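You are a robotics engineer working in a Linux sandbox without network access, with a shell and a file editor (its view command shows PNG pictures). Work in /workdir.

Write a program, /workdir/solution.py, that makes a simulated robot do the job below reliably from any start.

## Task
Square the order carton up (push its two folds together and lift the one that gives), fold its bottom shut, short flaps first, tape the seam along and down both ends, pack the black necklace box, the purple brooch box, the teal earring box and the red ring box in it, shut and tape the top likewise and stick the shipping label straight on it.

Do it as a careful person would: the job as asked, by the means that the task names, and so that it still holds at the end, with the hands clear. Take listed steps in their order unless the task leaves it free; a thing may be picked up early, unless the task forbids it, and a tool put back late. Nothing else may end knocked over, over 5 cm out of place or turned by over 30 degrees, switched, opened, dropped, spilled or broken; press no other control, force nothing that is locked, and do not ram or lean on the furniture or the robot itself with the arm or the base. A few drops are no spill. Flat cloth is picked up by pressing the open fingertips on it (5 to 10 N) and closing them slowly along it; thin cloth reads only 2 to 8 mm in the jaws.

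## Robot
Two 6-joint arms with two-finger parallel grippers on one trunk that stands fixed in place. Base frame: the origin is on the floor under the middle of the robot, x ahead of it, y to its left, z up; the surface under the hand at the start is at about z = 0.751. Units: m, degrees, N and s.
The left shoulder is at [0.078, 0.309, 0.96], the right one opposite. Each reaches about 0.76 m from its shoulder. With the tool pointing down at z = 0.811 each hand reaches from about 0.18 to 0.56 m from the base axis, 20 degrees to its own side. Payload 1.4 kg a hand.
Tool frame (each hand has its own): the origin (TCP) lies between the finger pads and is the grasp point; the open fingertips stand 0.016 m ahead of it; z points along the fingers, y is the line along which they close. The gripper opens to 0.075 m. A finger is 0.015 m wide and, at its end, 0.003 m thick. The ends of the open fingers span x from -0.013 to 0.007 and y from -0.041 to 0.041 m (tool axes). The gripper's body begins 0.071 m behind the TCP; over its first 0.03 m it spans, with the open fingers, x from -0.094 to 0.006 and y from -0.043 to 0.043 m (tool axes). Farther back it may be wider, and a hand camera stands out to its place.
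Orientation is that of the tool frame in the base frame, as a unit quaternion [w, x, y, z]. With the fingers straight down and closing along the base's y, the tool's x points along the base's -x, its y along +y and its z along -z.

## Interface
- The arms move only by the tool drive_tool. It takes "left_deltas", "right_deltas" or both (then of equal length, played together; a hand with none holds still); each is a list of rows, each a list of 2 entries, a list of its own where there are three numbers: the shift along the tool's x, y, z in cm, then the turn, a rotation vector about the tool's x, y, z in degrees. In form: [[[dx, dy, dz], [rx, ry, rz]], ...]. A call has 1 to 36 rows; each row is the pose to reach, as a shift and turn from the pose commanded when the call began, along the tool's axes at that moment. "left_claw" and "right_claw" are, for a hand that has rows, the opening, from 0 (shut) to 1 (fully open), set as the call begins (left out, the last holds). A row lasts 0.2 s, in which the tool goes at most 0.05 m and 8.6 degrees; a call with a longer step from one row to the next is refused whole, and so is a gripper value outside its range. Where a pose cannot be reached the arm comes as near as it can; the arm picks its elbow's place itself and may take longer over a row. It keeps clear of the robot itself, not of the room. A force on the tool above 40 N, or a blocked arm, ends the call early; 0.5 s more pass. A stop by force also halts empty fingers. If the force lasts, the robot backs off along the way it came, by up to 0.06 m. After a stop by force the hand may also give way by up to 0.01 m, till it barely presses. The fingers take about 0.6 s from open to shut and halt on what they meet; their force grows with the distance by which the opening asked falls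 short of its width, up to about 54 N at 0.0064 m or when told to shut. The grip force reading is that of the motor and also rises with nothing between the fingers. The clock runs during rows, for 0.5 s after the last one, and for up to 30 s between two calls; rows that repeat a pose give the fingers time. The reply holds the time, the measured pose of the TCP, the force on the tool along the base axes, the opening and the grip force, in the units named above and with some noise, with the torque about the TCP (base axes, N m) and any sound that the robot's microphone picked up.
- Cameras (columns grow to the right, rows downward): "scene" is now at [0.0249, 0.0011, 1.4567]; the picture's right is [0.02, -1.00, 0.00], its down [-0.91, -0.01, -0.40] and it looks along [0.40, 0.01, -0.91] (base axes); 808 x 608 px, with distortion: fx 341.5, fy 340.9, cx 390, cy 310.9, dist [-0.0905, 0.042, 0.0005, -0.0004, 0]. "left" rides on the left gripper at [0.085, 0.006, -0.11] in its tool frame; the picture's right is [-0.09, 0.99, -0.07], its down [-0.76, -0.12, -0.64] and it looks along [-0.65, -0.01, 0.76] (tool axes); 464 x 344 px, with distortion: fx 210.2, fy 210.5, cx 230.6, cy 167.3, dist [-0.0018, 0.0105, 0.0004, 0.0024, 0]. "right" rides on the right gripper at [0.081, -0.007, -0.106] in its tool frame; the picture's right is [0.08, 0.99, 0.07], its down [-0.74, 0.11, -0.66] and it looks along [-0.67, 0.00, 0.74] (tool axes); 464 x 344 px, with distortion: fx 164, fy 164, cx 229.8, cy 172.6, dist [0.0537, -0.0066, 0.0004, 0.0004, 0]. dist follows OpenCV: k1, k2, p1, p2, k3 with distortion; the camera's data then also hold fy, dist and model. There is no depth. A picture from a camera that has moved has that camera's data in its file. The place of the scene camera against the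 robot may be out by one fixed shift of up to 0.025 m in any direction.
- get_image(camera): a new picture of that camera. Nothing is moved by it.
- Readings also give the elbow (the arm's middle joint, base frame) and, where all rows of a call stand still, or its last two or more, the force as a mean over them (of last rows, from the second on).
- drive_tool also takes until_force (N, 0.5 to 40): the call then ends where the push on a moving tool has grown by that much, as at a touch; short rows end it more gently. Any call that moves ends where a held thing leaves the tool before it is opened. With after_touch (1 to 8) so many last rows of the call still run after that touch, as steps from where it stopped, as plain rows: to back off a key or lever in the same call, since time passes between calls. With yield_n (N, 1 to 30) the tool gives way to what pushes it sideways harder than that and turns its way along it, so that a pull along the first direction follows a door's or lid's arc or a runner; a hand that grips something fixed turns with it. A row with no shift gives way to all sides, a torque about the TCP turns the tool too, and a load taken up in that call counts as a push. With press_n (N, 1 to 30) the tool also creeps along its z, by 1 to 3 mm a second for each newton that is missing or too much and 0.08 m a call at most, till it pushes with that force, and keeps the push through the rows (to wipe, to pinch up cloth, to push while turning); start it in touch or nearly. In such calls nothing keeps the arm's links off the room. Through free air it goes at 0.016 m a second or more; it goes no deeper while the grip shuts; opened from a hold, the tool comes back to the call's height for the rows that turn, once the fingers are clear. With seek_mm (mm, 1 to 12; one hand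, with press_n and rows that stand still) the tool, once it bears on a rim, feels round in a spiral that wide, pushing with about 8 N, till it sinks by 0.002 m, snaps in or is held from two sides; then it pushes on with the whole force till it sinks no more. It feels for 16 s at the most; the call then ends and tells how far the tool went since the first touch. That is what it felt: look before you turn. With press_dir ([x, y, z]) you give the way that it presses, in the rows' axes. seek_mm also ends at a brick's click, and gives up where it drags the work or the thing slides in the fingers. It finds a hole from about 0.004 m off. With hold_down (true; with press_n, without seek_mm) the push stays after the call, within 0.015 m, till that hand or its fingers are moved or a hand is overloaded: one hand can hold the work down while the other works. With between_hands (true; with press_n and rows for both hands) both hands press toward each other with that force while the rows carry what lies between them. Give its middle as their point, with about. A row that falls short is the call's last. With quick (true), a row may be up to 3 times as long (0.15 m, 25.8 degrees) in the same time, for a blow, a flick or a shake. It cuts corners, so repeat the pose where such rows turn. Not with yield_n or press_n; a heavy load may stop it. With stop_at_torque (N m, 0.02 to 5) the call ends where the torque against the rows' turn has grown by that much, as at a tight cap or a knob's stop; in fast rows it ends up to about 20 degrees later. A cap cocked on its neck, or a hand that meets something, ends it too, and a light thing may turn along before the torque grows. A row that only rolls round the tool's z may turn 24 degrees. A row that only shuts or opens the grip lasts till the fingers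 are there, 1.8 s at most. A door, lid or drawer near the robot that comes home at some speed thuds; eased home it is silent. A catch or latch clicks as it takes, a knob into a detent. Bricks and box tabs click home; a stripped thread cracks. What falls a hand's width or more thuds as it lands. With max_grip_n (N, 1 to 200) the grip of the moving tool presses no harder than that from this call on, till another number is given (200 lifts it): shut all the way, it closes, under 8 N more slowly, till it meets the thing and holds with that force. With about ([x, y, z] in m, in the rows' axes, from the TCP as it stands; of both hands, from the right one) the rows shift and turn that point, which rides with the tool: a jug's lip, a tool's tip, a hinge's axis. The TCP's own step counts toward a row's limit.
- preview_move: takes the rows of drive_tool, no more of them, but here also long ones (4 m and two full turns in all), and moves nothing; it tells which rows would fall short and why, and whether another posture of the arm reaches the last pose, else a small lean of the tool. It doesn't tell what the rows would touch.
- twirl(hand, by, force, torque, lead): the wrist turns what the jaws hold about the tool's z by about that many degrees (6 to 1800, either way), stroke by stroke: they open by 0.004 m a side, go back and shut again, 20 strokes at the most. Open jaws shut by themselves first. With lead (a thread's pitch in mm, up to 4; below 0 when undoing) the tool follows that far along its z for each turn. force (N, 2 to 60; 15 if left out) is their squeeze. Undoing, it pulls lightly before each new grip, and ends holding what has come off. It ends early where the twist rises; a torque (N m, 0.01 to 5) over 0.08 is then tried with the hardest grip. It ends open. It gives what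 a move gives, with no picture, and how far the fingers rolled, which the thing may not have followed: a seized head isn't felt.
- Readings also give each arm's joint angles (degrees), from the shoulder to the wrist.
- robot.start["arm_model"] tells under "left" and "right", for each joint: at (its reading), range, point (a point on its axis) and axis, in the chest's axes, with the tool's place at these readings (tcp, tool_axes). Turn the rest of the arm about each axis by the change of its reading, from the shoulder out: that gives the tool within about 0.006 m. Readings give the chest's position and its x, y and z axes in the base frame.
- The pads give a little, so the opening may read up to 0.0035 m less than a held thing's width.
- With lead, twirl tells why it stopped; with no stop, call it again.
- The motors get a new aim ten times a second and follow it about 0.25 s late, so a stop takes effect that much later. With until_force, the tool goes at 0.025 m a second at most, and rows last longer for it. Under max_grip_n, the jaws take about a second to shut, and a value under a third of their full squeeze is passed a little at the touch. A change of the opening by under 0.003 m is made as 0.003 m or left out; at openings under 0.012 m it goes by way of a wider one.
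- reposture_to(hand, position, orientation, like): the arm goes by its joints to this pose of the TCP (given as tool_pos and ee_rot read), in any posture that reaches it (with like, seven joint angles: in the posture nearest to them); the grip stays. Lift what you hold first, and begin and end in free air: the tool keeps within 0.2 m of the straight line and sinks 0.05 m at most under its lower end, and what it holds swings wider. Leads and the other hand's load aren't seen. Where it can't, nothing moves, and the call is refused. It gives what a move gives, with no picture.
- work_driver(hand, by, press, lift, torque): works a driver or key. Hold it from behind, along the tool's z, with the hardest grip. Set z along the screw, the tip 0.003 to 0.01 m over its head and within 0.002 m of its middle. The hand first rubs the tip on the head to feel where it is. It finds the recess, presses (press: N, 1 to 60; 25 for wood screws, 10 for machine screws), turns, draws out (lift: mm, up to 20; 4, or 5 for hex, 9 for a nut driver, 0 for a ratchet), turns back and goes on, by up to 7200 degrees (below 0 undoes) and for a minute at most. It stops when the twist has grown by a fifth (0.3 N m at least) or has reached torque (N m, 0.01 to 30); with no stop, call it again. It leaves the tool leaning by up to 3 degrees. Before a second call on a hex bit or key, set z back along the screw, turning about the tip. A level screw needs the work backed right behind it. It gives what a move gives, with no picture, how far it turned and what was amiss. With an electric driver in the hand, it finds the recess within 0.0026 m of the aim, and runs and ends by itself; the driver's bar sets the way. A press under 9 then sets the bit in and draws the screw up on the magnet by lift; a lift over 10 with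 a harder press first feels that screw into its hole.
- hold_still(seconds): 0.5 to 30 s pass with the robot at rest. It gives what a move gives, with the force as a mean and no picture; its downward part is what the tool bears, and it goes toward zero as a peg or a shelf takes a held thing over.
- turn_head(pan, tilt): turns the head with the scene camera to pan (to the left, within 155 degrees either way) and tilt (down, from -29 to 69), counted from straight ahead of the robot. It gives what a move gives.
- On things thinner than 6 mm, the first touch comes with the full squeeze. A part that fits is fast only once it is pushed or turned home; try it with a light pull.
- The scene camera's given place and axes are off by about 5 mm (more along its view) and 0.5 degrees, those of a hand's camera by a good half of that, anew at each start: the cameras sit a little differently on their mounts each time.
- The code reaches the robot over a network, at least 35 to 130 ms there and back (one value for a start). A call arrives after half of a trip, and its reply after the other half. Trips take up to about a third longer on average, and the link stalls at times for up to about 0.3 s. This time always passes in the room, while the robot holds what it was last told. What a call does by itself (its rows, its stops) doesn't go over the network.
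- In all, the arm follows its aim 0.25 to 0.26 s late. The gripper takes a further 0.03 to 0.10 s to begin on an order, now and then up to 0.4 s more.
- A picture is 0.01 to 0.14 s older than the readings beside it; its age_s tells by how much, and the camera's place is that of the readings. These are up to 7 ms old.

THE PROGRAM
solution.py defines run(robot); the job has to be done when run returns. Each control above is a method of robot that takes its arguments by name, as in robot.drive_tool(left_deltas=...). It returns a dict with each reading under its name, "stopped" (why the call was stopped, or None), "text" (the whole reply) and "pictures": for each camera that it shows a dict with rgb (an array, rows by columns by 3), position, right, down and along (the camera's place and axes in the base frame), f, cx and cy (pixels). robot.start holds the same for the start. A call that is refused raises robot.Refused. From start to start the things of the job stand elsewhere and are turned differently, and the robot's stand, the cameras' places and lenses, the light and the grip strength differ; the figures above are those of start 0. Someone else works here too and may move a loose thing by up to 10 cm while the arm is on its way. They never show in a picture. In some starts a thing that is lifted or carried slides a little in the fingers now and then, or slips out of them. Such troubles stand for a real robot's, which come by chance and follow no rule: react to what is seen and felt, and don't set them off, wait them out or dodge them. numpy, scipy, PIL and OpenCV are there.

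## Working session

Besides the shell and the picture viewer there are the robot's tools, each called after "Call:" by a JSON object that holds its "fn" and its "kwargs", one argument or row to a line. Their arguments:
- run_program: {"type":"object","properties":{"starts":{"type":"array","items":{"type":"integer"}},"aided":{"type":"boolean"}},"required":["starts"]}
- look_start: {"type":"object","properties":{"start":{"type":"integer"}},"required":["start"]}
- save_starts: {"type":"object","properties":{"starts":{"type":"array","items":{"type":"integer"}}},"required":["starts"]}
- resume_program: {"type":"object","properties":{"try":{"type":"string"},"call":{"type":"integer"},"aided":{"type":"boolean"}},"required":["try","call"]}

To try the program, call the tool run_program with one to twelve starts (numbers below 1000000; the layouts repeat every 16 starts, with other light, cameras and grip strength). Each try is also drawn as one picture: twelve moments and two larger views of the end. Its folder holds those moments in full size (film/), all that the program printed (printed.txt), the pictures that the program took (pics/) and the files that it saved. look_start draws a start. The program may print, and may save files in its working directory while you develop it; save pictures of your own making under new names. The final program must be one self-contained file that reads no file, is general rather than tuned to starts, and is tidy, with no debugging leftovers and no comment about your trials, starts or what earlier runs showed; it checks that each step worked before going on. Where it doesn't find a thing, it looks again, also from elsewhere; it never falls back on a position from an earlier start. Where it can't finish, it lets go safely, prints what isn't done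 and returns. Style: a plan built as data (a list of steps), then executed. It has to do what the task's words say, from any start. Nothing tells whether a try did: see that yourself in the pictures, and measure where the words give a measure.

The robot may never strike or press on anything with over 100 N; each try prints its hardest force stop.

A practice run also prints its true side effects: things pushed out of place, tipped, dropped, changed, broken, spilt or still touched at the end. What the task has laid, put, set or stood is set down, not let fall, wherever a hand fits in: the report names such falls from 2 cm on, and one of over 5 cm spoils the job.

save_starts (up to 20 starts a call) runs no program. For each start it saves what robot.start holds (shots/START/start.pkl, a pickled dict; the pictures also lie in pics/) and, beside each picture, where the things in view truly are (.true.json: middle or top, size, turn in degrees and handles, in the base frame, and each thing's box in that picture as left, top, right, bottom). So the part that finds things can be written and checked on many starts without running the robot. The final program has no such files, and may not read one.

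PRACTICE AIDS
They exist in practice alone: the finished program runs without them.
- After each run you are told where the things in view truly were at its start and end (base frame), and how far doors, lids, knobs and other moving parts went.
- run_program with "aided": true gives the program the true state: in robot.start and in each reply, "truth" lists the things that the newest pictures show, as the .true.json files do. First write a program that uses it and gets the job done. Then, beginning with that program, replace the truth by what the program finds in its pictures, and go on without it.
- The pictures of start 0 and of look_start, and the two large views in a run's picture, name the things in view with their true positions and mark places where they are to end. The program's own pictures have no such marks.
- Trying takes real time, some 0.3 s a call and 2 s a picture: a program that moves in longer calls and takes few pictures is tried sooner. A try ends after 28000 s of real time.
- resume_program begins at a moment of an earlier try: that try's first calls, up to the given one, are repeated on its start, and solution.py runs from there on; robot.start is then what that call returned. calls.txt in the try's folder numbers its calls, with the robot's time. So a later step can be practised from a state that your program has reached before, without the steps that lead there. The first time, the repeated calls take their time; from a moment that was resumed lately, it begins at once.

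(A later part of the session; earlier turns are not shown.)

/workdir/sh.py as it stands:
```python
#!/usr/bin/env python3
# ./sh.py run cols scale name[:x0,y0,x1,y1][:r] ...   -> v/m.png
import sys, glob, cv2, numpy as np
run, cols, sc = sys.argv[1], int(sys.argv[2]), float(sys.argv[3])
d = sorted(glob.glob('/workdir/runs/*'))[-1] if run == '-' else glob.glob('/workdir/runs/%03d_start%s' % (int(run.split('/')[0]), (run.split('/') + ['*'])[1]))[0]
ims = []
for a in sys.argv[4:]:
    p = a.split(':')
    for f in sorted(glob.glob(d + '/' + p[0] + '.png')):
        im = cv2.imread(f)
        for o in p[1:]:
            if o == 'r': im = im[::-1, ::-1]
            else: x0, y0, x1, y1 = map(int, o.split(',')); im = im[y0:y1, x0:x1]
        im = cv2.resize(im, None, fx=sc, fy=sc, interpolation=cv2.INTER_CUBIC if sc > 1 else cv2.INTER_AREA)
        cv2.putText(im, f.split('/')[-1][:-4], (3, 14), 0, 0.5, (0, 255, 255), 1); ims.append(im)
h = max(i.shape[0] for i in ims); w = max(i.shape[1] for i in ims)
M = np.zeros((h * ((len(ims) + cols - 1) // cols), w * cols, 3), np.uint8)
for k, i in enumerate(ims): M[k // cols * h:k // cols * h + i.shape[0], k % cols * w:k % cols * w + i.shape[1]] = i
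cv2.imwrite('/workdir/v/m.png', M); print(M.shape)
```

Call:
{"fn": "run_program", "kwargs": {
  "starts": [33,34,37,38,44,43],
  "aided": true
}}

```text
start 33: the program ran to its end; ended at 128 s after 88 calls; force stops 0; side effects: none; picture: runs/066_start33/film.png
truly, at the start (base frame, m): order carton middle [0.395, -0.194, 0.748], turned -89.0 degrees; black necklace box middle [0.345, 0.16, 0.76], turned -179.0 degrees; order carton inside top [0.353, -0.194, 0.822], turned -89.0 degrees; purple brooch box middle [0.308, 0.044, 0.762], turned -125.0 degrees; teal earring box middle [0.43, 0.061, 0.761], turned -117.0 degrees; red ring box middle [0.457, 0.141, 0.766], turned -132.0 degrees; shipping label middle [0.533, 0.03, 0.822], turned -90.0 degrees; order carton left bottom flap middle [0.314, -0.162, 0.754], turned to 0.0 degrees (shut 90.0, open 0.0); order carton front bottom flap middle [0.311, -0.195, 0.748], turned to 0.0 degrees (shut 90.0, open 0.0); order carton left wall middle [0.395, -0.161, 0.754], turned to 2.0 degrees (shut 90.0, open 0.0); order carton left top flap middle [0.475, -0.16, 0.754], turned to 0.0 degrees (shut 90.0, open 0.0); order carton back bottom flap middle [0.313, -0.34, 0.756], turned to 0.0 degrees (shut 90.0, open 0.0); order carton front top flap middle [0.479, -0.193, 0.748], turned to 0.0 degrees (shut 90.0, open 0.0); order carton back wall middle [0.397, -0.339, 0.756], turned to 178.0 degrees (shut 90.0, open 0.0); order carton back top flap middle [0.481, -0.337, 0.756], turned to 0.0 degrees (shut 90.0, open 0.0); label feeder middle [0.559, 0.03, 0.784], turned -90.0 degrees
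truly, at the end (base frame, m): teal earring box middle [0.43, 0.061, 0.761], turned -117.0 degrees; red ring box middle [0.457, 0.141, 0.766], turned -132.0 degrees; shipping label middle [0.533, 0.03, 0.822], turned -90.0 degrees
truly, parts that move: order carton left bottom flap turns from 90 (shut) to 0 (open) degrees: 0 at the start, 0 to 0 on the way, 0 at the end; order carton front bottom flap turns from 90 (shut) to 0 (open) degrees: 0 at the start, 0 to 0 on the way, 0 at the end; order carton left wall turns from 90 (shut) to 0 (open) degrees: 2 at the start, 2 to 90.1 on the way, 34.3 at the end; order carton left top flap turns from 90 (shut) to 0 (open) degrees: 0 at the start, 0 to 0 on the way, 0 at the end; order carton back bottom flap turns from 90 (shut) to 0 (open) degrees: 0 at the start, 0 to 0.2 on the way, 0.2 at the end; order carton front top flap turns from 90 (shut) to 0 (open) degrees: 0 at the start, 0 to 0.3 on the way, 0.3 at the end; order carton back wall turns from 90 (shut) to 0 (open) degrees: 178 at the start, 89.9 to 178 on the way, 145.7 at the end; order carton back top flap turns from 90 (shut) to 0 (open) degrees: 0 at the start, 0 to 0 on the way, 0 at the end
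TROUBLE stand_carton_up the carton does not stand

start 34: the program ran to its end; ended at 186 s after 115 calls; force stops 0; side effects: none; picture: runs/066_start34/film.png
truly, at the start (base frame, m): order carton middle [0.402, -0.263, 0.756], turned -14.0 degrees; black necklace box middle [0.342, 0.07, 0.769], turned -110.0 degrees; order carton inside top [0.392, -0.304, 0.83], turned -14.0 degrees; purple brooch box middle [0.332, -0.029, 0.771], turned 73.0 degrees; teal earring box middle [0.425, -0.071, 0.77], turned -86.0 degrees; red ring box middle [0.472, 0.055, 0.775], turned -76.0 degrees; shipping label middle [0.575, -0.05, 0.83], turned -101.0 degrees; order carton left bottom flap middle [0.351, -0.333, 0.762], turned to 0.0 degrees (shut 90.0, open 0.0); order carton front bottom flap middle [0.381, -0.345, 0.756], turned to 0.0 degrees (shut 90.0, open 0.0); order carton left wall middle [0.37, -0.255, 0.762], turned to 2.0 degrees (shut 90.0, open 0.0); order carton left top flap middle [0.389, -0.177, 0.762], turned to 0.0 degrees (shut 90.0, open 0.0); order carton back bottom flap middle [0.522, -0.379, 0.765], turned to 0.0 degrees (shut 90.0, open 0.0); order carton front top flap middle [0.422, -0.181, 0.756], turned to 0.0 degrees (shut 90.0, open 0.0); order carton back wall middle [0.542, -0.298, 0.765], turned to 178.0 degrees (shut 90.0, open 0.0); flower brooch middle [0.557, 0.351, 0.76], turned 176.0 degrees; order carton back top flap middle [0.562, -0.216, 0.765], turned to 0.0 degrees (shut 90.0, open 0.0)
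truly, at the end (base frame, m): black necklace box middle [0.342, 0.07, 0.769], turned -110.0 degrees; order carton inside top [0.406, -0.234, 0.83], turned -74.0 degrees; teal earring box middle [0.39, 0.287, 0.77], turned -96.0 degrees; red ring box middle [0.472, 0.055, 0.775], turned -76.0 degrees; shipping label middle [0.575, -0.05, 0.83], turned -101.0 degrees
truly, parts that move: order carton left bottom flap turns from 90 (shut) to 0 (open) degrees: 0 at the start, 0 to 0 on the way, 0 at the end; order carton front bottom flap turns from 90 (shut) to 0 (open) degrees: 0 at the start, 0 to 0 on the way, 0 at the end; order carton left wall turns from 90 (shut) to 0 (open) degrees: 2 at the start, 2 to 79.6 on the way, 26.6 at the end; order carton left top flap turns from 90 (shut) to 0 (open) degrees: 0 at the start, 0 to 0.3 on the way, 0.3 at the end; order carton back bottom flap turns from 90 (shut) to 0 (open) degrees: 0 at the start, 0 to 0.3 on the way, 0.3 at the end; order carton front top flap turns from 90 (shut) to 0 (open) degrees: 0 at the start, 0 to 0.1 on the way, 0.1 at the end; order carton back wall turns from 90 (shut) to 0 (open) degrees: 178 at the start, 100.5 to 178 on the way, 153.4 at the end; order carton back top flap turns from 90 (shut) to 0 (open) degrees: 0 at the start, 0 to 0.5 on the way, 0.5 at the end
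TROUBLE stand_carton_up the carton does not stand

start 37: the program ran to its end; ended at 288 s after 170 calls; force stops 0; side effects: none; picture: runs/066_start37/film.png
truly, at the start (base frame, m): order carton middle [0.475, -0.264, 0.758], turned -75.0 degrees; black necklace box middle [0.454, 0.093, 0.771], turned 178.0 degrees; order carton inside top [0.435, -0.275, 0.832], turned -75.0 degrees; purple brooch box middle [0.391, -0.053, 0.773], turned -123.0 degrees; teal earring box middle [0.516, -0.046, 0.772], turned -81.0 degrees; red ring box middle [0.558, 0.049, 0.777], turned -83.0 degrees; shipping label middle [0.644, -0.043, 0.832], turned -112.0 degrees; order carton left bottom flap middle [0.389, -0.253, 0.764], turned to 0.0 degrees (shut 90.0, open 0.0); order carton front bottom flap middle [0.394, -0.286, 0.758], turned to 0.0 degrees (shut 90.0, open 0.0); order carton left wall middle [0.467, -0.232, 0.764], turned to 2.0 degrees (shut 90.0, open 0.0); order carton back bottom flap middle [0.432, -0.426, 0.767], turned to 0.0 degrees (shut 90.0, open 0.0); order carton left top flap middle [0.545, -0.211, 0.764], turned to 0.0 degrees (shut 90.0, open 0.0); order carton back wall middle [0.513, -0.404, 0.767], turned to 178.0 degrees (shut 90.0, open 0.0); order carton front top flap middle [0.557, -0.242, 0.758], turned to 0.0 degrees (shut 90.0, open 0.0); order carton back top flap middle [0.594, -0.382, 0.767], turned to 0.0 degrees (shut 90.0, open 0.0); flower brooch middle [0.652, 0.35, 0.761], turned 176.0 degrees
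truly, at the end (base frame, m): order carton middle [0.401, -0.289, 0.877], turned -39.0 degrees; black necklace box middle [0.454, 0.093, 0.771], turned 178.0 degrees; teal earring box middle [0.372, 0.129, 0.772], turned -98.0 degrees; red ring box middle [0.558, 0.049, 0.777], turned -83.0 degrees; shipping label middle [0.644, -0.043, 0.832], turned -112.0 degrees
truly, parts that move: order carton left bottom flap turns from 90 (shut) to 0 (open) degrees: 0 at the start, -0.1 to 165.3 on the way, 89.2 at the end; order carton front bottom flap turns from 90 (shut) to 0 (open) degrees: 0 at the start, -0.3 to 90.3 on the way, 53.3 at the end; order carton left wall turns from 90 (shut) to 0 (open) degrees: 2 at the start, 2 to 135 on the way, 87.3 at the end; order carton back bottom flap turns from 90 (shut) to 0 (open) degrees: 0 at the start, -6.7 to 90.3 on the way, 53.3 at the end; order carton left top flap turns from 90 (shut) to 0 (open) degrees: 0 at the start, -0.2 to 0 on the way, -0.2 at the end; order carton back wall turns from 90 (shut) to 0 (open) degrees: 178 at the start, 45 to 178 on the way, 92.7 at the end; order carton front top flap turns from 90 (shut) to 0 (open) degrees: 0 at the start, -1.4 to 1.5 on the way, -0.2 at the end; order carton back top flap turns from 90 (shut) to 0 (open) degrees: 0 at the start, -0.3 to 1.5 on the way, 0.8 at the end
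TROUBLE tape_seam a move was stopped (stopped in row 3 (left hand): the arm was blocked (hand on something outside); the commanded pose is now the measured one)

start 38: the program ran to its end; ended at 232 s after 143 calls; force stops 0; side effects: none; picture: runs/066_start38/film.png
truly, at the start (base frame, m): order carton middle [0.485, -0.188, 0.757], turned -92.0 degrees; black necklace box middle [0.434, 0.191, 0.77], turned -97.0 degrees; order carton inside top [0.443, -0.186, 0.831], turned -92.0 degrees; purple brooch box middle [0.436, 0.056, 0.772], turned -122.0 degrees; teal earring box middle [0.528, 0.078, 0.771], turned -124.0 degrees; red ring box middle [0.557, 0.179, 0.776], turned -98.0 degrees; shipping label middle [0.682, 0.063, 0.831], turned -100.0 degrees; order carton left bottom flap middle [0.406, -0.152, 0.763], turned to 0.0 degrees (shut 90.0, open 0.0); order carton front bottom flap middle [0.401, -0.185, 0.757], turned to 0.0 degrees (shut 90.0, open 0.0); order carton back bottom flap middle [0.396, -0.33, 0.766], turned to 0.0 degrees (shut 90.0, open 0.0); order carton left wall middle [0.487, -0.155, 0.763], turned to 2.0 degrees (shut 90.0, open 0.0); order carton back wall middle [0.48, -0.333, 0.766], turned to 178.0 degrees (shut 90.0, open 0.0); order carton left top flap middle [0.567, -0.158, 0.763], turned to 0.0 degrees (shut 90.0, open 0.0); order carton front top flap middle [0.57, -0.191, 0.757], turned to 0.0 degrees (shut 90.0, open 0.0); order carton back top flap middle [0.564, -0.336, 0.766], turned to 0.0 degrees (shut 90.0, open 0.0)
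truly, at the end (base frame, m): order carton middle [0.36, -0.259, 0.876], turned -54.0 degrees; black necklace box middle [0.434, 0.191, 0.77], turned -97.0 degrees; purple brooch box middle [0.436, 0.056, 0.772], turned -122.0 degrees; teal earring box middle [0.528, 0.078, 0.771], turned -124.0 degrees; red ring box middle [0.557, 0.179, 0.776], turned -98.0 degrees; shipping label middle [0.682, 0.063, 0.831], turned -100.0 degrees
truly, parts that move: order carton left bottom flap turns from 90 (shut) to 0 (open) degrees: 0 at the start, 0 to 165.4 on the way, 89 at the end; order carton front bottom flap turns from 90 (shut) to 0 (open) degrees: 0 at the start, -1.5 to 90.3 on the way, 53.3 at the end; order carton back bottom flap turns from 90 (shut) to 0 (open) degrees: 0 at the start, -6.1 to 90.3 on the way, 53.3 at the end; order carton left wall turns from 90 (shut) to 0 (open) degrees: 2 at the start, 2 to 135 on the way, 87.3 at the end; order carton back wall turns from 90 (shut) to 0 (open) degrees: 178 at the start, 45 to 178 on the way, 92.6 at the end; order carton left top flap turns from 90 (shut) to 0 (open) degrees: 0 at the start, 0 to 0 on the way, 0 at the end; order carton front top flap turns from 90 (shut) to 0 (open) degrees: 0 at the start, -1.5 to 2.5 on the way, 0.8 at the end; order carton back top flap turns from 90 (shut) to 0 (open) degrees: 0 at the start, -2.5 to 5.8 on the way, 1.3 at the end
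TROUBLE tape_seam a move was stopped (stopped in row 3 (left hand): the arm was blocked (hand on something outside); the commanded pose is now the measured one)

start 44: the program ran to its end; ended at 784 s after 458 calls; force stops 0; side effects: none; picture: runs/066_start44/film.png
truly, at the start (base frame, m): order carton middle [0.502, -0.057, 0.743], turned -98.0 degrees; black necklace box middle [0.356, 0.255, 0.756], turned -67.0 degrees; order carton inside top [0.46, -0.052, 0.817], turned -98.0 degrees; purple brooch box middle [0.378, 0.132, 0.758], turned -14.0 degrees; teal earring box middle [0.491, 0.148, 0.757], turned -79.0 degrees; red ring box middle [0.484, 0.244, 0.762], turned -101.0 degrees; shipping label middle [0.602, 0.173, 0.817], turned -91.0 degrees; order carton back bottom flap middle [0.4, -0.19, 0.752], turned to 0.0 degrees (shut 90.0, open 0.0); order carton front bottom flap middle [0.419, -0.046, 0.743], turned to 0.0 degrees (shut 90.0, open 0.0); order carton left bottom flap middle [0.426, -0.014, 0.749], turned to 0.0 degrees (shut 90.0, open 0.0); order carton back wall middle [0.483, -0.201, 0.752], turned to 178.0 degrees (shut 90.0, open 0.0); flower brooch middle [0.552, 0.572, 0.747], turned -175.0 degrees; order carton left wall middle [0.506, -0.025, 0.749], turned to 2.0 degrees (shut 90.0, open 0.0); order slip middle [0.56, 0.454, 0.742], turned -145.0 degrees; bead bracelet middle [0.564, 0.673, 0.748]; order carton back top flap middle [0.567, -0.212, 0.752], turned to 0.0 degrees (shut 90.0, open 0.0)
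truly, at the end (base frame, m): red ring box middle [0.478, -0.283, 0.768], turned -140.0 degrees; shipping label middle [0.43, -0.234, 0.84], turned -139.0 degrees
truly, parts that move: order carton back bottom flap turns from 90 (shut) to 0 (open) degrees: 0 at the start, -5.8 to 90.3 on the way, 90.1 at the end; order carton front bottom flap turns from 90 (shut) to 0 (open) degrees: 0 at the start, -1.5 to 90.4 on the way, 90.1 at the end; order carton left bottom flap turns from 90 (shut) to 0 (open) degrees: 0 at the start, 0 to 164.5 on the way, 89.8 at the end; order carton back wall turns from 90 (shut) to 0 (open) degrees: 178 at the start, 45 to 178 on the way, 92.4 at the end; order carton left wall turns from 90 (shut) to 0 (open) degrees: 2 at the start, 2 to 135 on the way, 87.6 at the end; order carton back top flap turns from 90 (shut) to 0 (open) degrees: 0 at the start, -2.3 to 90.3 on the way, 90.3 at the end; order carton front top flap turns from 90 (shut) to 0 (open) degrees: 0 at the start, -0.9 to 90.3 on the way, 90.3 at the end; order carton left top flap turns from 90 (shut) to 0 (open) degrees: 0 at the start, 0 to 128.5 on the way, 90 at the end
TROUBLE straighten_gun the right arm is too short for a move

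start 43: the program ran to its end; ended at 837 s after 488 calls; force stops 0; side effects: none; picture: runs/066_start43/film.png
truly, at the start (base frame, m): black necklace box middle [0.503, 0.251, 0.767], turned 124.0 degrees; order carton inside top [0.503, -0.051, 0.829], turned -135.0 degrees; purple brooch box middle [0.437, 0.13, 0.769], turned 19.0 degrees; teal earring box middle [0.532, 0.101, 0.768], turned -110.0 degrees; red ring box middle [0.6, 0.167, 0.773], turned -106.0 degrees; shipping label middle [0.689, 0.094, 0.828], turned -95.0 degrees; order carton right bottom flap middle [0.35, -0.149, 0.757], turned to -0.0 degrees (shut 90.0, open 0.0); order carton back bottom flap middle [0.371, -0.123, 0.763], turned to 0.0 degrees (shut 90.0, open 0.0); order carton back wall middle [0.431, -0.183, 0.763], turned to 178.0 degrees (shut 90.0, open 0.0); order carton back top flap middle [0.49, -0.242, 0.763], turned to 0.0 degrees (shut 90.0, open 0.0); order carton front bottom flap middle [0.474, -0.021, 0.755], turned to 0.0 degrees (shut 90.0, open 0.0); order carton left bottom flap middle [0.499, 0.0, 0.761], turned to 0.0 degrees (shut 90.0, open 0.0); order carton left wall middle [0.556, -0.057, 0.761], turned to 2.0 degrees (shut 90.0, open 0.0); order carton front top flap middle [0.593, -0.14, 0.755], turned to 0.0 degrees (shut 90.0, open 0.0); order carton left top flap middle [0.613, -0.115, 0.761], turned to 0.0 degrees (shut 90.0, open 0.0)
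truly, at the end (base frame, m): red ring box middle [0.494, -0.312, 0.779], turned -141.0 degrees; shipping label middle [0.45, -0.259, 0.851], turned -142.0 degrees
truly, parts that move: order carton right bottom flap turns from 90 (shut) to 0 (open) degrees: -0 at the start, -0.8 to 166.5 on the way, 89.8 at the end; order carton back bottom flap turns from 90 (shut) to 0 (open) degrees: 0 at the start, -4.6 to 90.3 on the way, 90.1 at the end; order carton back wall turns from 90 (shut) to 0 (open) degrees: 178 at the start, 45 to 178 on the way, 92.7 at the end; order carton back top flap turns from 90 (shut) to 0 (open) degrees: 0 at the start, -2.4 to 90.3 on the way, 90.3 at the end; order carton front bottom flap turns from 90 (shut) to 0 (open) degrees: 0 at the start, -1.5 to 90.4 on the way, 90.1 at the end; order carton left bottom flap turns from 90 (shut) to 0 (open) degrees: 0 at the start, 0 to 165 on the way, 89.8 at the end; order carton left wall turns from 90 (shut) to 0 (open) degrees: 2 at the start, 2 to 135 on the way, 87.3 at the end; order carton front top flap turns from 90 (shut) to 0 (open) degrees: 0 at the start, -2.6 to 90.4 on the way, 90.3 at the end
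TROUBLE straighten_gun the right arm is too short for a move
```

```bash
cd /workdir; for s in 33 34 37 38 44 43; do echo == $s; ./lg 66/$s "2 0" 8 170 | grep -v "^>>"; done; for s in 37 38; do echo == $s; ./lg 66/$s "3 5" 30 170 | grep -B7 TROUBLE | grep -v roller; done
```

```text
== 33
 grasp [ 65.973 24.386 12.894 -0.06 0.417 -0.195 -59.607]
#69 t=97 l[298 -249 820] e[0 2 -2] f[0 -1 0] g41.7
#70 t=98 l[330 -249 819] e[-3 1 -3] f[1 -1 -1] g41.7 C[0.464,-0.145,0.748] y-86 t0 lw=35
#71 t=100 l[331 -250 819] e[-2 0 -3] f[0 0 0] g0.0 C[0.463,-0.145,0.748] y-86 t0 lw=34
#72 t=104 l[472 -207 1011] e[0 -1 -3] f[0 1 0] g0.0
#73 t=105 l[473 -206 973] e[0 0 -1] f[1 -1 -1] g0.0
#74 t=106 l[473 -207 973] e[0 0 0] f[1 -1 -1] g30.0
== 34
 grasp [ 69.257 24.047 17.048 -0.071 0.411 -0.18 -62.499]
#96 t=155 l[303 -355 813] e[-3 0 -1] f[1 -2 -1] g41.8
#97 t=156 l[337 -349 811] e[-3 -1 -3] f[1 0 0] g41.8 C[0.447,-0.223,0.756] y-74 t0
#98 t=157 l[339 -348 810] e[-1 0 -4] f[0 1 0] g0.0
#99 t=161 l[459 -192 1019] e[2 1 -4] f[-1 1 1] g0.0
#100 t=163 l[458 -192 981] e[1 2 -2] f[0 -1 0] g0.0
#101 t=164 l[458 -192 979] e[1 1 -4] f[0 -1 0] g29.9
== 37
 grasp [ 60.411 17.642 7.195 -0.058 0.441 -0.146 -61.274]
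#86 t=126 l[357 -344 846] e[-3 -1 2] f[1 -1 0] g42.2
#87 t=128 l[393 -340 842] e[-1 0 -2] f[1 -1 0] g42.2
#88 t=129 l[394 -340 843] e[0 0 -1] f[1 -1 -1] g1.9 C[0.497,-0.213,0.799] y-90 t17 ftf=1.5 kbf=-7 lw=21
#89 t=133 l[494 -153 1014] e[-2 2 -10] f[-1 1 2] g1.9 C[0.362,-0.148,0.902] y-61 t88 ftf=1.4 kbf=-1 lw=51
#90 t=134 l[497 -154 983] e[1 0 -1] f[1 -1 0] g1.9 C[0.363,-0.15,0.878] y-61 t91 ftf=1.5 kbf=1.1 ktf=1 lw=50
#91 t=136 l[496 -155 984] e[0 0 0] f[0 -1 0] g30.0 C[0.362,-0.15,0.877] y-61 t90
== 38
 grasp [ 60.429 20.183 3.265 -0.057 0.416 -0.169 -64.682]
#59 t=72 l[339 -272 835] e[-3 1 -3] f[2 -3 -1] g42.3
#60 t=73 l[376 -273 834] e[-1 1 -3] f[1 -2 -1] g42.3
#61 t=74 l[377 -275 837] e[0 0 0] f[0 0 0] g2.1 C[0.501,-0.163,0.799] y-99 t18 ftf=1.3 kbf=-6 lw=22
#62 t=78 l[469 -182 1015] e[0 1 -8] f[0 0 1] g2.1 C[0.342,-0.166,0.902] y-65 t88 kbf=-1.1 lw=49
#63 t=79 l[471 -185 984] e[1 -1 0] f[1 -1 0] g2.1 C[0.341,-0.165,0.879] y-64 t92 ftf=1.4 kbf=2.2 ktf=1 lw=47
#64 t=81 l[470 -185 984] e[0 -1 1] f[0 -1 0] g30.1 C[0.339,-0.17,0.876] y-64 t90 kbf=1.3 lw=46
== 44
 grasp [ 61.759 17.799 2.323 -0.05 0.396 -0.187 -70.863]
#59 t=76 l[356 -136 827] e[0 0 -2] f[-1 1 0] g42.4
#60 t=78 l[389 -142 827] e[-1 0 -1] f[1 -1 0] g42.4
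#61 t=79 l[391 -142 828] e[1 0 0] f[0 0 0] g2.0 C[0.525,-0.036,0.779] y-104 t16 kbf=-6 lw=28 rtf=1.4
#62 t=83 l[451 -212 1000] e[-1 1 -9] f[0 1 1] g2.0 C[0.32,-0.177,0.887] y-71 t88 kbf=-1.1 lw=50 rtf=1.3
#63 t=85 l[452 -215 970] e[1 -1 1] f[0 0 0] g2.0 C[0.318,-0.177,0.864] y-71 t91 kbf=1.2 ktf=1 lw=49
#64 t=86 l[452 -216 970] e[0 -2 1] f[0 0 0] g30.0 C[0.317,-0.177,0.862] y-71 t90
== 43
 grasp [ 66.534 24.725 -3.416 -0.066 0.429 -0.164 -83.128]
#84 t=141 l[345 -130 840] e[-1 3 0] f[3 -7 -4] g41.6
#85 t=143 l[379 -141 838] e[-2 1 -2] f[1 -2 -1] g41.6
#86 t=144 l[379 -142 839] e[-1 0 -1] f[1 -1 -1] g1.9 C[0.526,-0.063,0.799] y-111 t22 ftf=1 kbf=-5 lw=30
#87 t=148 l[477 -187 1013] e[-2 1 -8] f[-1 2 1] g1.9 C[0.353,-0.15,0.898] y-83 t89 kbf=-1.1 lw=54
#88 t=149 l[479 -186 986] e[0 1 6] f[0 -1 0] g1.9 C[0.355,-0.144,0.882] y-83 t94 ftf=1.2 kbf=5 ktf=1 lw=50 rbf=-1
#89 t=150 l[478 -186 985] e[0 2 4] f[0 -1 0] g30.0 C[0.351,-0.157,0.874] y-82 t90 kbf=0
== 37
>> 3 5 tape_seam
PIC 153r
 held [-0.1 -0.2 -0.1] [ 0. 0.009 -0. ] 0.029 mm 0.74
#154 t=256 r[526 -367 1061] e[-2 3 -4] f[0 0 1] g21.8 gun[0.535,-0.386,1.024] y-49 t90
#155 t=258 l[400 -192 966] e[7 -7 31] f[1 -1 -24] g40.0 stops so far: 1 / stopped in row 3 (left hand): the arm was blocked (hand on something outside); the commanded pos
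#156 t=259 l[398 -190 955] e[2 -2 7] f[-1 1 0] g40.0 stops so far: 1 fbf=69 gun[0.523,-0.385,1.006] y-134 t87 kbf=68 ktf=1.4 lbf=89 rbf=89
TROUBLE tape_seam a move was stopped (stopped in row 3 (left hand): the arm was blocked (hand on something outside); the commanded pose is now the measured one) [1894, 12
== 38
>> 3 5 tape_seam
PIC 126r
 held [-6.7 0.3 -0.2] [-0. -0.678 0. ] 0.032 mm 0.81
#127 t=200 r[528 -349 1052] e[-3 0 -5] f[2 0 -1] g21.7 gun[0.54,-0.368,1.021] y-46 t91
#128 t=202 l[393 -180 960] e[4 -10 25] f[0 0 -23] g40.3 stops so far: 1 / stopped in row 3 (left hand): the arm was blocked (hand on something outside); the commanded pos
#129 t=203 l[391 -179 953] e[3 -4 8] f[0 1 -1] g40.3 stops so far: 1 fbf=69 kbf=71
TROUBLE tape_seam a move was stopped (stopped in row 3 (left hand): the arm was blocked (hand on something outside); the commanded pose is now the measured one) [1894, 12
```

```bash
cd /workdir && for s in 66/37 66/38 64/0; do echo == $s; ./lg $s "3 3" 24 150 | tail -n +3| grep -v "^>>\|^PIC"; done; grep -h "stopped in" runs/066_start37/log.txt | head -1; ./sh.py 66/38 2 3 '118s:280,130,580,400' '130s:280,130,580,400'; ls runs/066_start38/*.png | tail -5
```

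```text
== 66/37
#124 t=213 r[325 -287 951] e[-1 1 -1] f[0 -1 1] g0.0
#125 t=214 l[508 -161 966] e[0 2 -3] f[0 -1 0] g55.1 r[345 -273 943] e[-1 1 -1] f[0 0 0] g0.0 C[0.366,-0.275,0.877] y-55 t90 kbf=0
#126 t=215 l[500 -166 965] e[5 6 -5] f[-2 -3 -1] g54.8 r[345 -273 943] e[-1 1 -1] f[1 1 1] g0.0 C[0.364,-0.276,0.877] y-54 t90 kbf=7
#127 t=216 l[492 -176 963] e[7 2 1] f[-3 -5 -5] g54.8 r[345 -273 943] e[-1 1 -1] f[3 2 1] g0.0 C[0.364,-0.277,0.877] y-55 t90 fbf=1.5 kbf=20
#128 t=217 l[468 -190 946] e[-10 -6 -5] f[-3 -1 -4] g55.1 r[345 -273 943] e[0 1 0] f[3 2 1] g0.0 kbf=61 rbf=89
#129 t=219 l[462 -189 933] e[-11 -2 -4] f[0 -1 -5] g55.1 r[346 -273 943] e[0 0 0] f[1 1 0] g0.0 C[0.365,-0.277,0.877] y-55 t90 kbf=78 lbf=88
#130 t=220 l[467 -187 922] e[-6 -1 -1] f[2 -1 -6] g55.1 r[345 -275 943] e[0 -1 -1] f[0 0 0] g0.0 C[0.366,-0.277,0.877] y-56 t90 ftf=0 kbf=90 ktf=1 lbf
#131 t=221 l[464 -190 922] e[-3 1 0] f[1 -2 -8] g55.1 r[341 -275 990] e[-1 1 -1] f[0 0 1] g0.0
#132 t=222 l[462 -192 924] e[-5 0 1] f[-2 -3 -8] g55.1 r[359 -265 989] e[2 1 0] f[3 2 -2] g0.0 C[0.365,-0.278,0.877] y-56 t90 fbf=16 ktf=0
#133 t=224 l[462 -192 922] e[-5 0 0] f[-2 -2 -8] g55.1 r[363 -261 979] e[-4 -2 -2] f[5 4 -4] g0.0 C[0.366,-0.277,0.877] y-56 t90 fbf=24
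#134 t=225 l[462 -191 922] e[-5 0 0] f[-2 -3 -8] g55.1 r[375 -253 969] e[-2 0 -3] f[4 3 -4] g0.0 fbf=45 ktf=1
#135 t=226 l[463 -191 924] e[-4 0 1] f[-2 -3 -8] g55.1 r[383 -248 959] e[-3 -1 -4] f[3 3 -5] g0.0 fbf=61
#136 t=227 l[463 -190 922] e[-4 1 0] f[-1 -3 -8] g55.1 r[387 -245 945] e[-6 1 -5] f[3 2 -5] g0.0 fbf=80
#137 t=228 l[464 -190 922] e[-3 2 0] f[0 -2 -8] g55.1 r[389 -245 937] e[-8 4 0] f[3 1 -5] g0.0 fbf=90
#138 t=230 l[477 -185 983] e[1 -1 -2] f[0 0 0] g55.1 r[389 -246 937] e[-7 4 -1] f[1 0 -8] g0.0 kbf=53
#139 t=233 l[406 -176 973] e[0 -1 0] f[0 0 0] g40.0
#140 t=235 l[394 -184 936] e[0 1 1] f[1 -2 -6] g40.0 kbf=90
#141 t=236 l[393 -185 938] e[0 0 2] f[0 -1 -15] g40.0 r[390 -244 937] e[-7 5 0] f[1 -1 -1] g0.0 C[0.367,-0.277,0.877] y-56 t90
#142 t=238 r[342 -287 986] e[-1 0 -2] f[-1 -1 2] g0.0 ktf=1.5
#143 t=239 r[260 -502 1016] e[-1 0 -1] f[0 0 1] g0.0
 carton [ 0.426 -0.237 0.874] -55.3 up 1.00 87.3 [90.3 90. 90.3 90. ] [-0.4 1. 1.5 -0.2]
== 66/38
#97 t=158 r[324 -279 949] e[1 0 -2] f[-1 0 1] g0.0
#98 t=159 l[503 -146 964] e[2 2 -4] f[0 -1 0] g54.9 r[342 -263 940] e[-1 1 -3] f[0 0 1] g0.0 C[0.364,-0.264,0.876] y-53 t90 kbf=0
#99 t=160 l[494 -150 967] e[4 7 -2] f[-1 -4 -2] g54.9 r[343 -263 942] e[0 1 -1] f[1 1 1] g0.0 C[0.364,-0.263,0.876] y-52 t89 fbf=0 ftf=0 kbf=7
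#100 t=161 l[485 -162 962] e[5 3 0] f[-2 -6 -5] g54.6 r[343 -263 942] e[0 1 -2] f[3 2 1] g0.0 C[0.363,-0.264,0.876] y-53 t90 fbf=1.1 ftf=1.9 kbf=22
#101 t=162 l[471 -172 950] e[-1 -3 -1] f[-2 -3 -5] g54.9 r[343 -263 941] e[0 0 -2] f[2 1 1] g0.0 kbf=50 rbf=89
#102 t=164 l[471 -172 937] e[3 1 0] f[-1 -3 -7] g54.9 r[343 -263 942] e[0 1 -1] f[1 0 1] g0.0 kbf=65
#103 t=165 l[473 -174 926] e[5 0 4] f[0 -3 -8] g55.3 r[344 -264 942] e[0 0 -1] f[0 0 1] g0.0 kbf=82 lbf=89 rbf=90
#104 t=166 l[470 -176 922] e[8 2 0] f[-1 0 -7] g55.3 r[338 -266 990] e[-2 1 -1] f[0 -1 1] g0.0 C[0.36,-0.267,0.876] y-53 t90 kbf=90 ktf=-2.5 lbf=90
#105 t=167 l[461 -180 922] e[-1 -2 0] f[-3 -1 -7] g55.3 r[357 -254 989] e[2 2 1] f[3 2 -1] g0.0 C[0.365,-0.263,0.876] y-53 t90 fbf=13 ktf=2.5
#106 t=168 l[463 -178 921] e[2 0 0] f[-3 -1 -7] g55.3 r[360 -252 979] e[-4 -3 -2] f[5 4 -4] g0.0 C[0.367,-0.261,0.876] y-53 t90 fbf=17 ktf=4
#107 t=170 l[464 -178 922] e[2 0 1] f[-4 -1 -7] g55.3 r[362 -245 964] e[-11 -4 -8] f[7 6 -5] g0.0 C[0.369,-0.26,0.876] y-53 t90 fbf=31 ftf=-1.4 ktf=6
#108 t=170 l[463 -178 922] e[2 0 0] f[-5 -2 -7] g55.3 r[371 -238 953] e[-11 -3 -10] f[6 5 -6] g0.0 fbf=58 ftf=-1.5
#109 t=172 l[464 -177 921] e[3 0 -1] f[-4 -2 -7] g55.3 r[379 -233 941] e[-8 1 -7] f[4 3 -5] g0.0 fbf=83 ftf=-1.4
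#110 t=173 l[463 -178 922] e[2 0 0] f[-3 -1 -7] g55.3 r[386 -232 936] e[-4 4 0] f[3 1 -5] g0.0 C[0.368,-0.261,0.876] y-53 t90 fbf=90 ftf=-1 ktf=5
#111 t=174 l[471 -171 983] e[0 0 -2] f[0 0 0] g54.9 r[387 -234 936] e[-4 3 0] f[0 -1 -8] g0.0 C[0.367,-0.261,0.876] y-53 t90 ftf=0 kbf=52
#112 t=177 l[402 -160 970] e[0 0 -4] f[0 0 0] g39.9 ktf=4
#113 t=179 l[388 -170 936] e[-1 0 1] f[0 -1 -5] g39.9 kbf=90
#114 t=181 l[388 -171 937] e[-1 -1 2] f[0 -1 -15] g39.9 r[387 -233 936] e[-4 4 0] f[0 -1 0] g0.0
#115 t=182 r[339 -276 985] e[2 0 -1] f[-1 -2 2] g0.0
#116 t=184 r[258 -510 1021] e[1 -1 0] f[0 0 0] g0.0
 carton [ 0.425 -0.219 0.874] -53.3 up 1.00 87.4 [90.3 90. 90.3 90. ] [0.2 0.9 4.1 0. ]
== 64/0
#122 t=219 r[317 -257 947] e[0 1 0] f[0 0 1] g0.0
#123 t=220 l[490 -117 963] e[1 2 -3] f[0 -1 -1] g55.1 r[333 -241 938] e[-3 1 -1] f[0 0 0] g0.0 C[0.355,-0.243,0.872] y-49 t90 kbf=0
#124 t=221 l[483 -123 964] e[5 6 -3] f[-2 -3 -2] g54.8 r[334 -241 938] e[-2 1 -1] f[2 1 1] g0.0 C[0.356,-0.243,0.872] y-49 t90 fbf=0 kbf=8 lbf=87 rbf=
#125 t=222 l[473 -134 960] e[5 3 1] f[-3 -5 -4] g54.7 r[334 -241 938] e[-3 1 -2] f[3 2 1] g0.0 C[0.356,-0.243,0.872] y-50 t90 fbf=1.2 ftf=1.1 kbf=26 r
#126 t=223 l[457 -148 945] e[-4 -5 -3] f[-3 -2 -4] g55.0 r[335 -241 938] e[-2 1 -2] f[3 2 1] g0.0 fbf=1.3 kbf=60 rbf=89
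#127 t=225 l[454 -149 934] e[-4 -3 0] f[-2 -1 -5] g55.2 r[335 -241 938] e[-2 1 -1] f[1 1 1] g0.0 ftf=1 kbf=74 ktf=1.1 lbf=88
#128 t=226 l[453 -146 920] e[-5 0 1] f[1 0 -6] g55.3 r[336 -242 938] e[-1 1 -1] f[0 0 1] g0.0 ftf=0 kbf=90 ktf=1.2 lbf=90 rbf=90
#129 t=227 l[450 -149 921] e[-2 3 1] f[1 -1 -9] g55.4 r[333 -244 985] e[0 1 -2] f[-1 -1 2] g0.0 C[0.355,-0.244,0.872] y-50 t90 ktf=0
#130 t=228 l[447 -151 921] e[-4 1 1] f[-2 -3 -8] g55.5 r[348 -232 985] e[1 0 1] f[4 3 -2] g0.0 C[0.356,-0.243,0.872] y-50 t90 fbf=15 ktf=1.2
#131 t=230 l[447 -151 921] e[-4 0 2] f[-2 -3 -8] g55.5 r[357 -226 978] e[0 -1 1] f[4 4 -4] g0.0 fbf=28 ktf=1.3
#132 t=231 l[447 -150 921] e[-4 1 2] f[-2 -3 -8] g55.5 r[367 -217 967] e[2 1 0] f[3 3 -4] g0.0 fbf=46 ftf=1.3 ktf=1
#133 t=232 l[448 -150 921] e[-4 1 2] f[-1 -2 -8] g55.5 r[374 -212 956] e[1 -1 -2] f[2 2 -5] g0.0 fbf=62
#134 t=233 l[448 -150 920] e[-4 2 1] f[0 -2 -8] g55.6 r[379 -208 942] e[0 1 -3] f[0 1 -4] g0.0 fbf=79 ftf=1.4
#135 t=234 l[449 -149 921] e[-2 2 2] f[1 -1 -8] g55.6 r[380 -209 932] e[0 2 0] f[-1 -1 -4] g0.0 fbf=90 ftf=1.6
#136 t=236 l[460 -144 980] e[-1 0 -2] f[0 0 0] g55.1 r[379 -209 932] e[0 2 -1] f[0 -1 -7] g0.0 C[0.355,-0.244,0.872] y-50 t90 ftf=1.9 kbf=53 ktf=0
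#137 t=238 l[388 -137 972] e[0 1 1] f[0 0 0] g40.1 ftf=2.0
#138 t=240 l[377 -148 937] e[1 0 4] f[1 -2 -7] g40.1 ftf=2.1 kbf=89
#139 t=242 l[377 -148 937] e[1 0 4] f[1 -1 -15] g40.1 r[379 -208 932] e[-1 2 0] f[0 -1 1] g0.0 ftf=1.9 kbf=90
#140 t=243 r[330 -253 980] e[0 0 -2] f[-1 -2 3] g0.0
#141 t=245 r[260 -509 1019] e[0 2 -1] f[0 0 0] g0.0
 carton [ 0.41 -0.198 0.869] -49.5 up 1.00 87.3 [90.3 90.1 90.3 90. ] [ 1.9 1.3 0.3 -0.1]
#155 t=258 l[400 -192 966] e[7 -7 31] f[1 -1 -24] g40.0 stops so far: 1 / stopped in row 3 (left hand): the arm was blocked (hand on something outside); the commanded pose is now the measured one fbf=74 gun[0.523,-0.384,1.006] y-134 t87 kbf=72
(810, 1800, 3)
runs/066_start38/117s.png
runs/066_start38/119r.png
runs/066_start38/126r.png
runs/066_start38/130s.png
runs/066_start38/film.png
```

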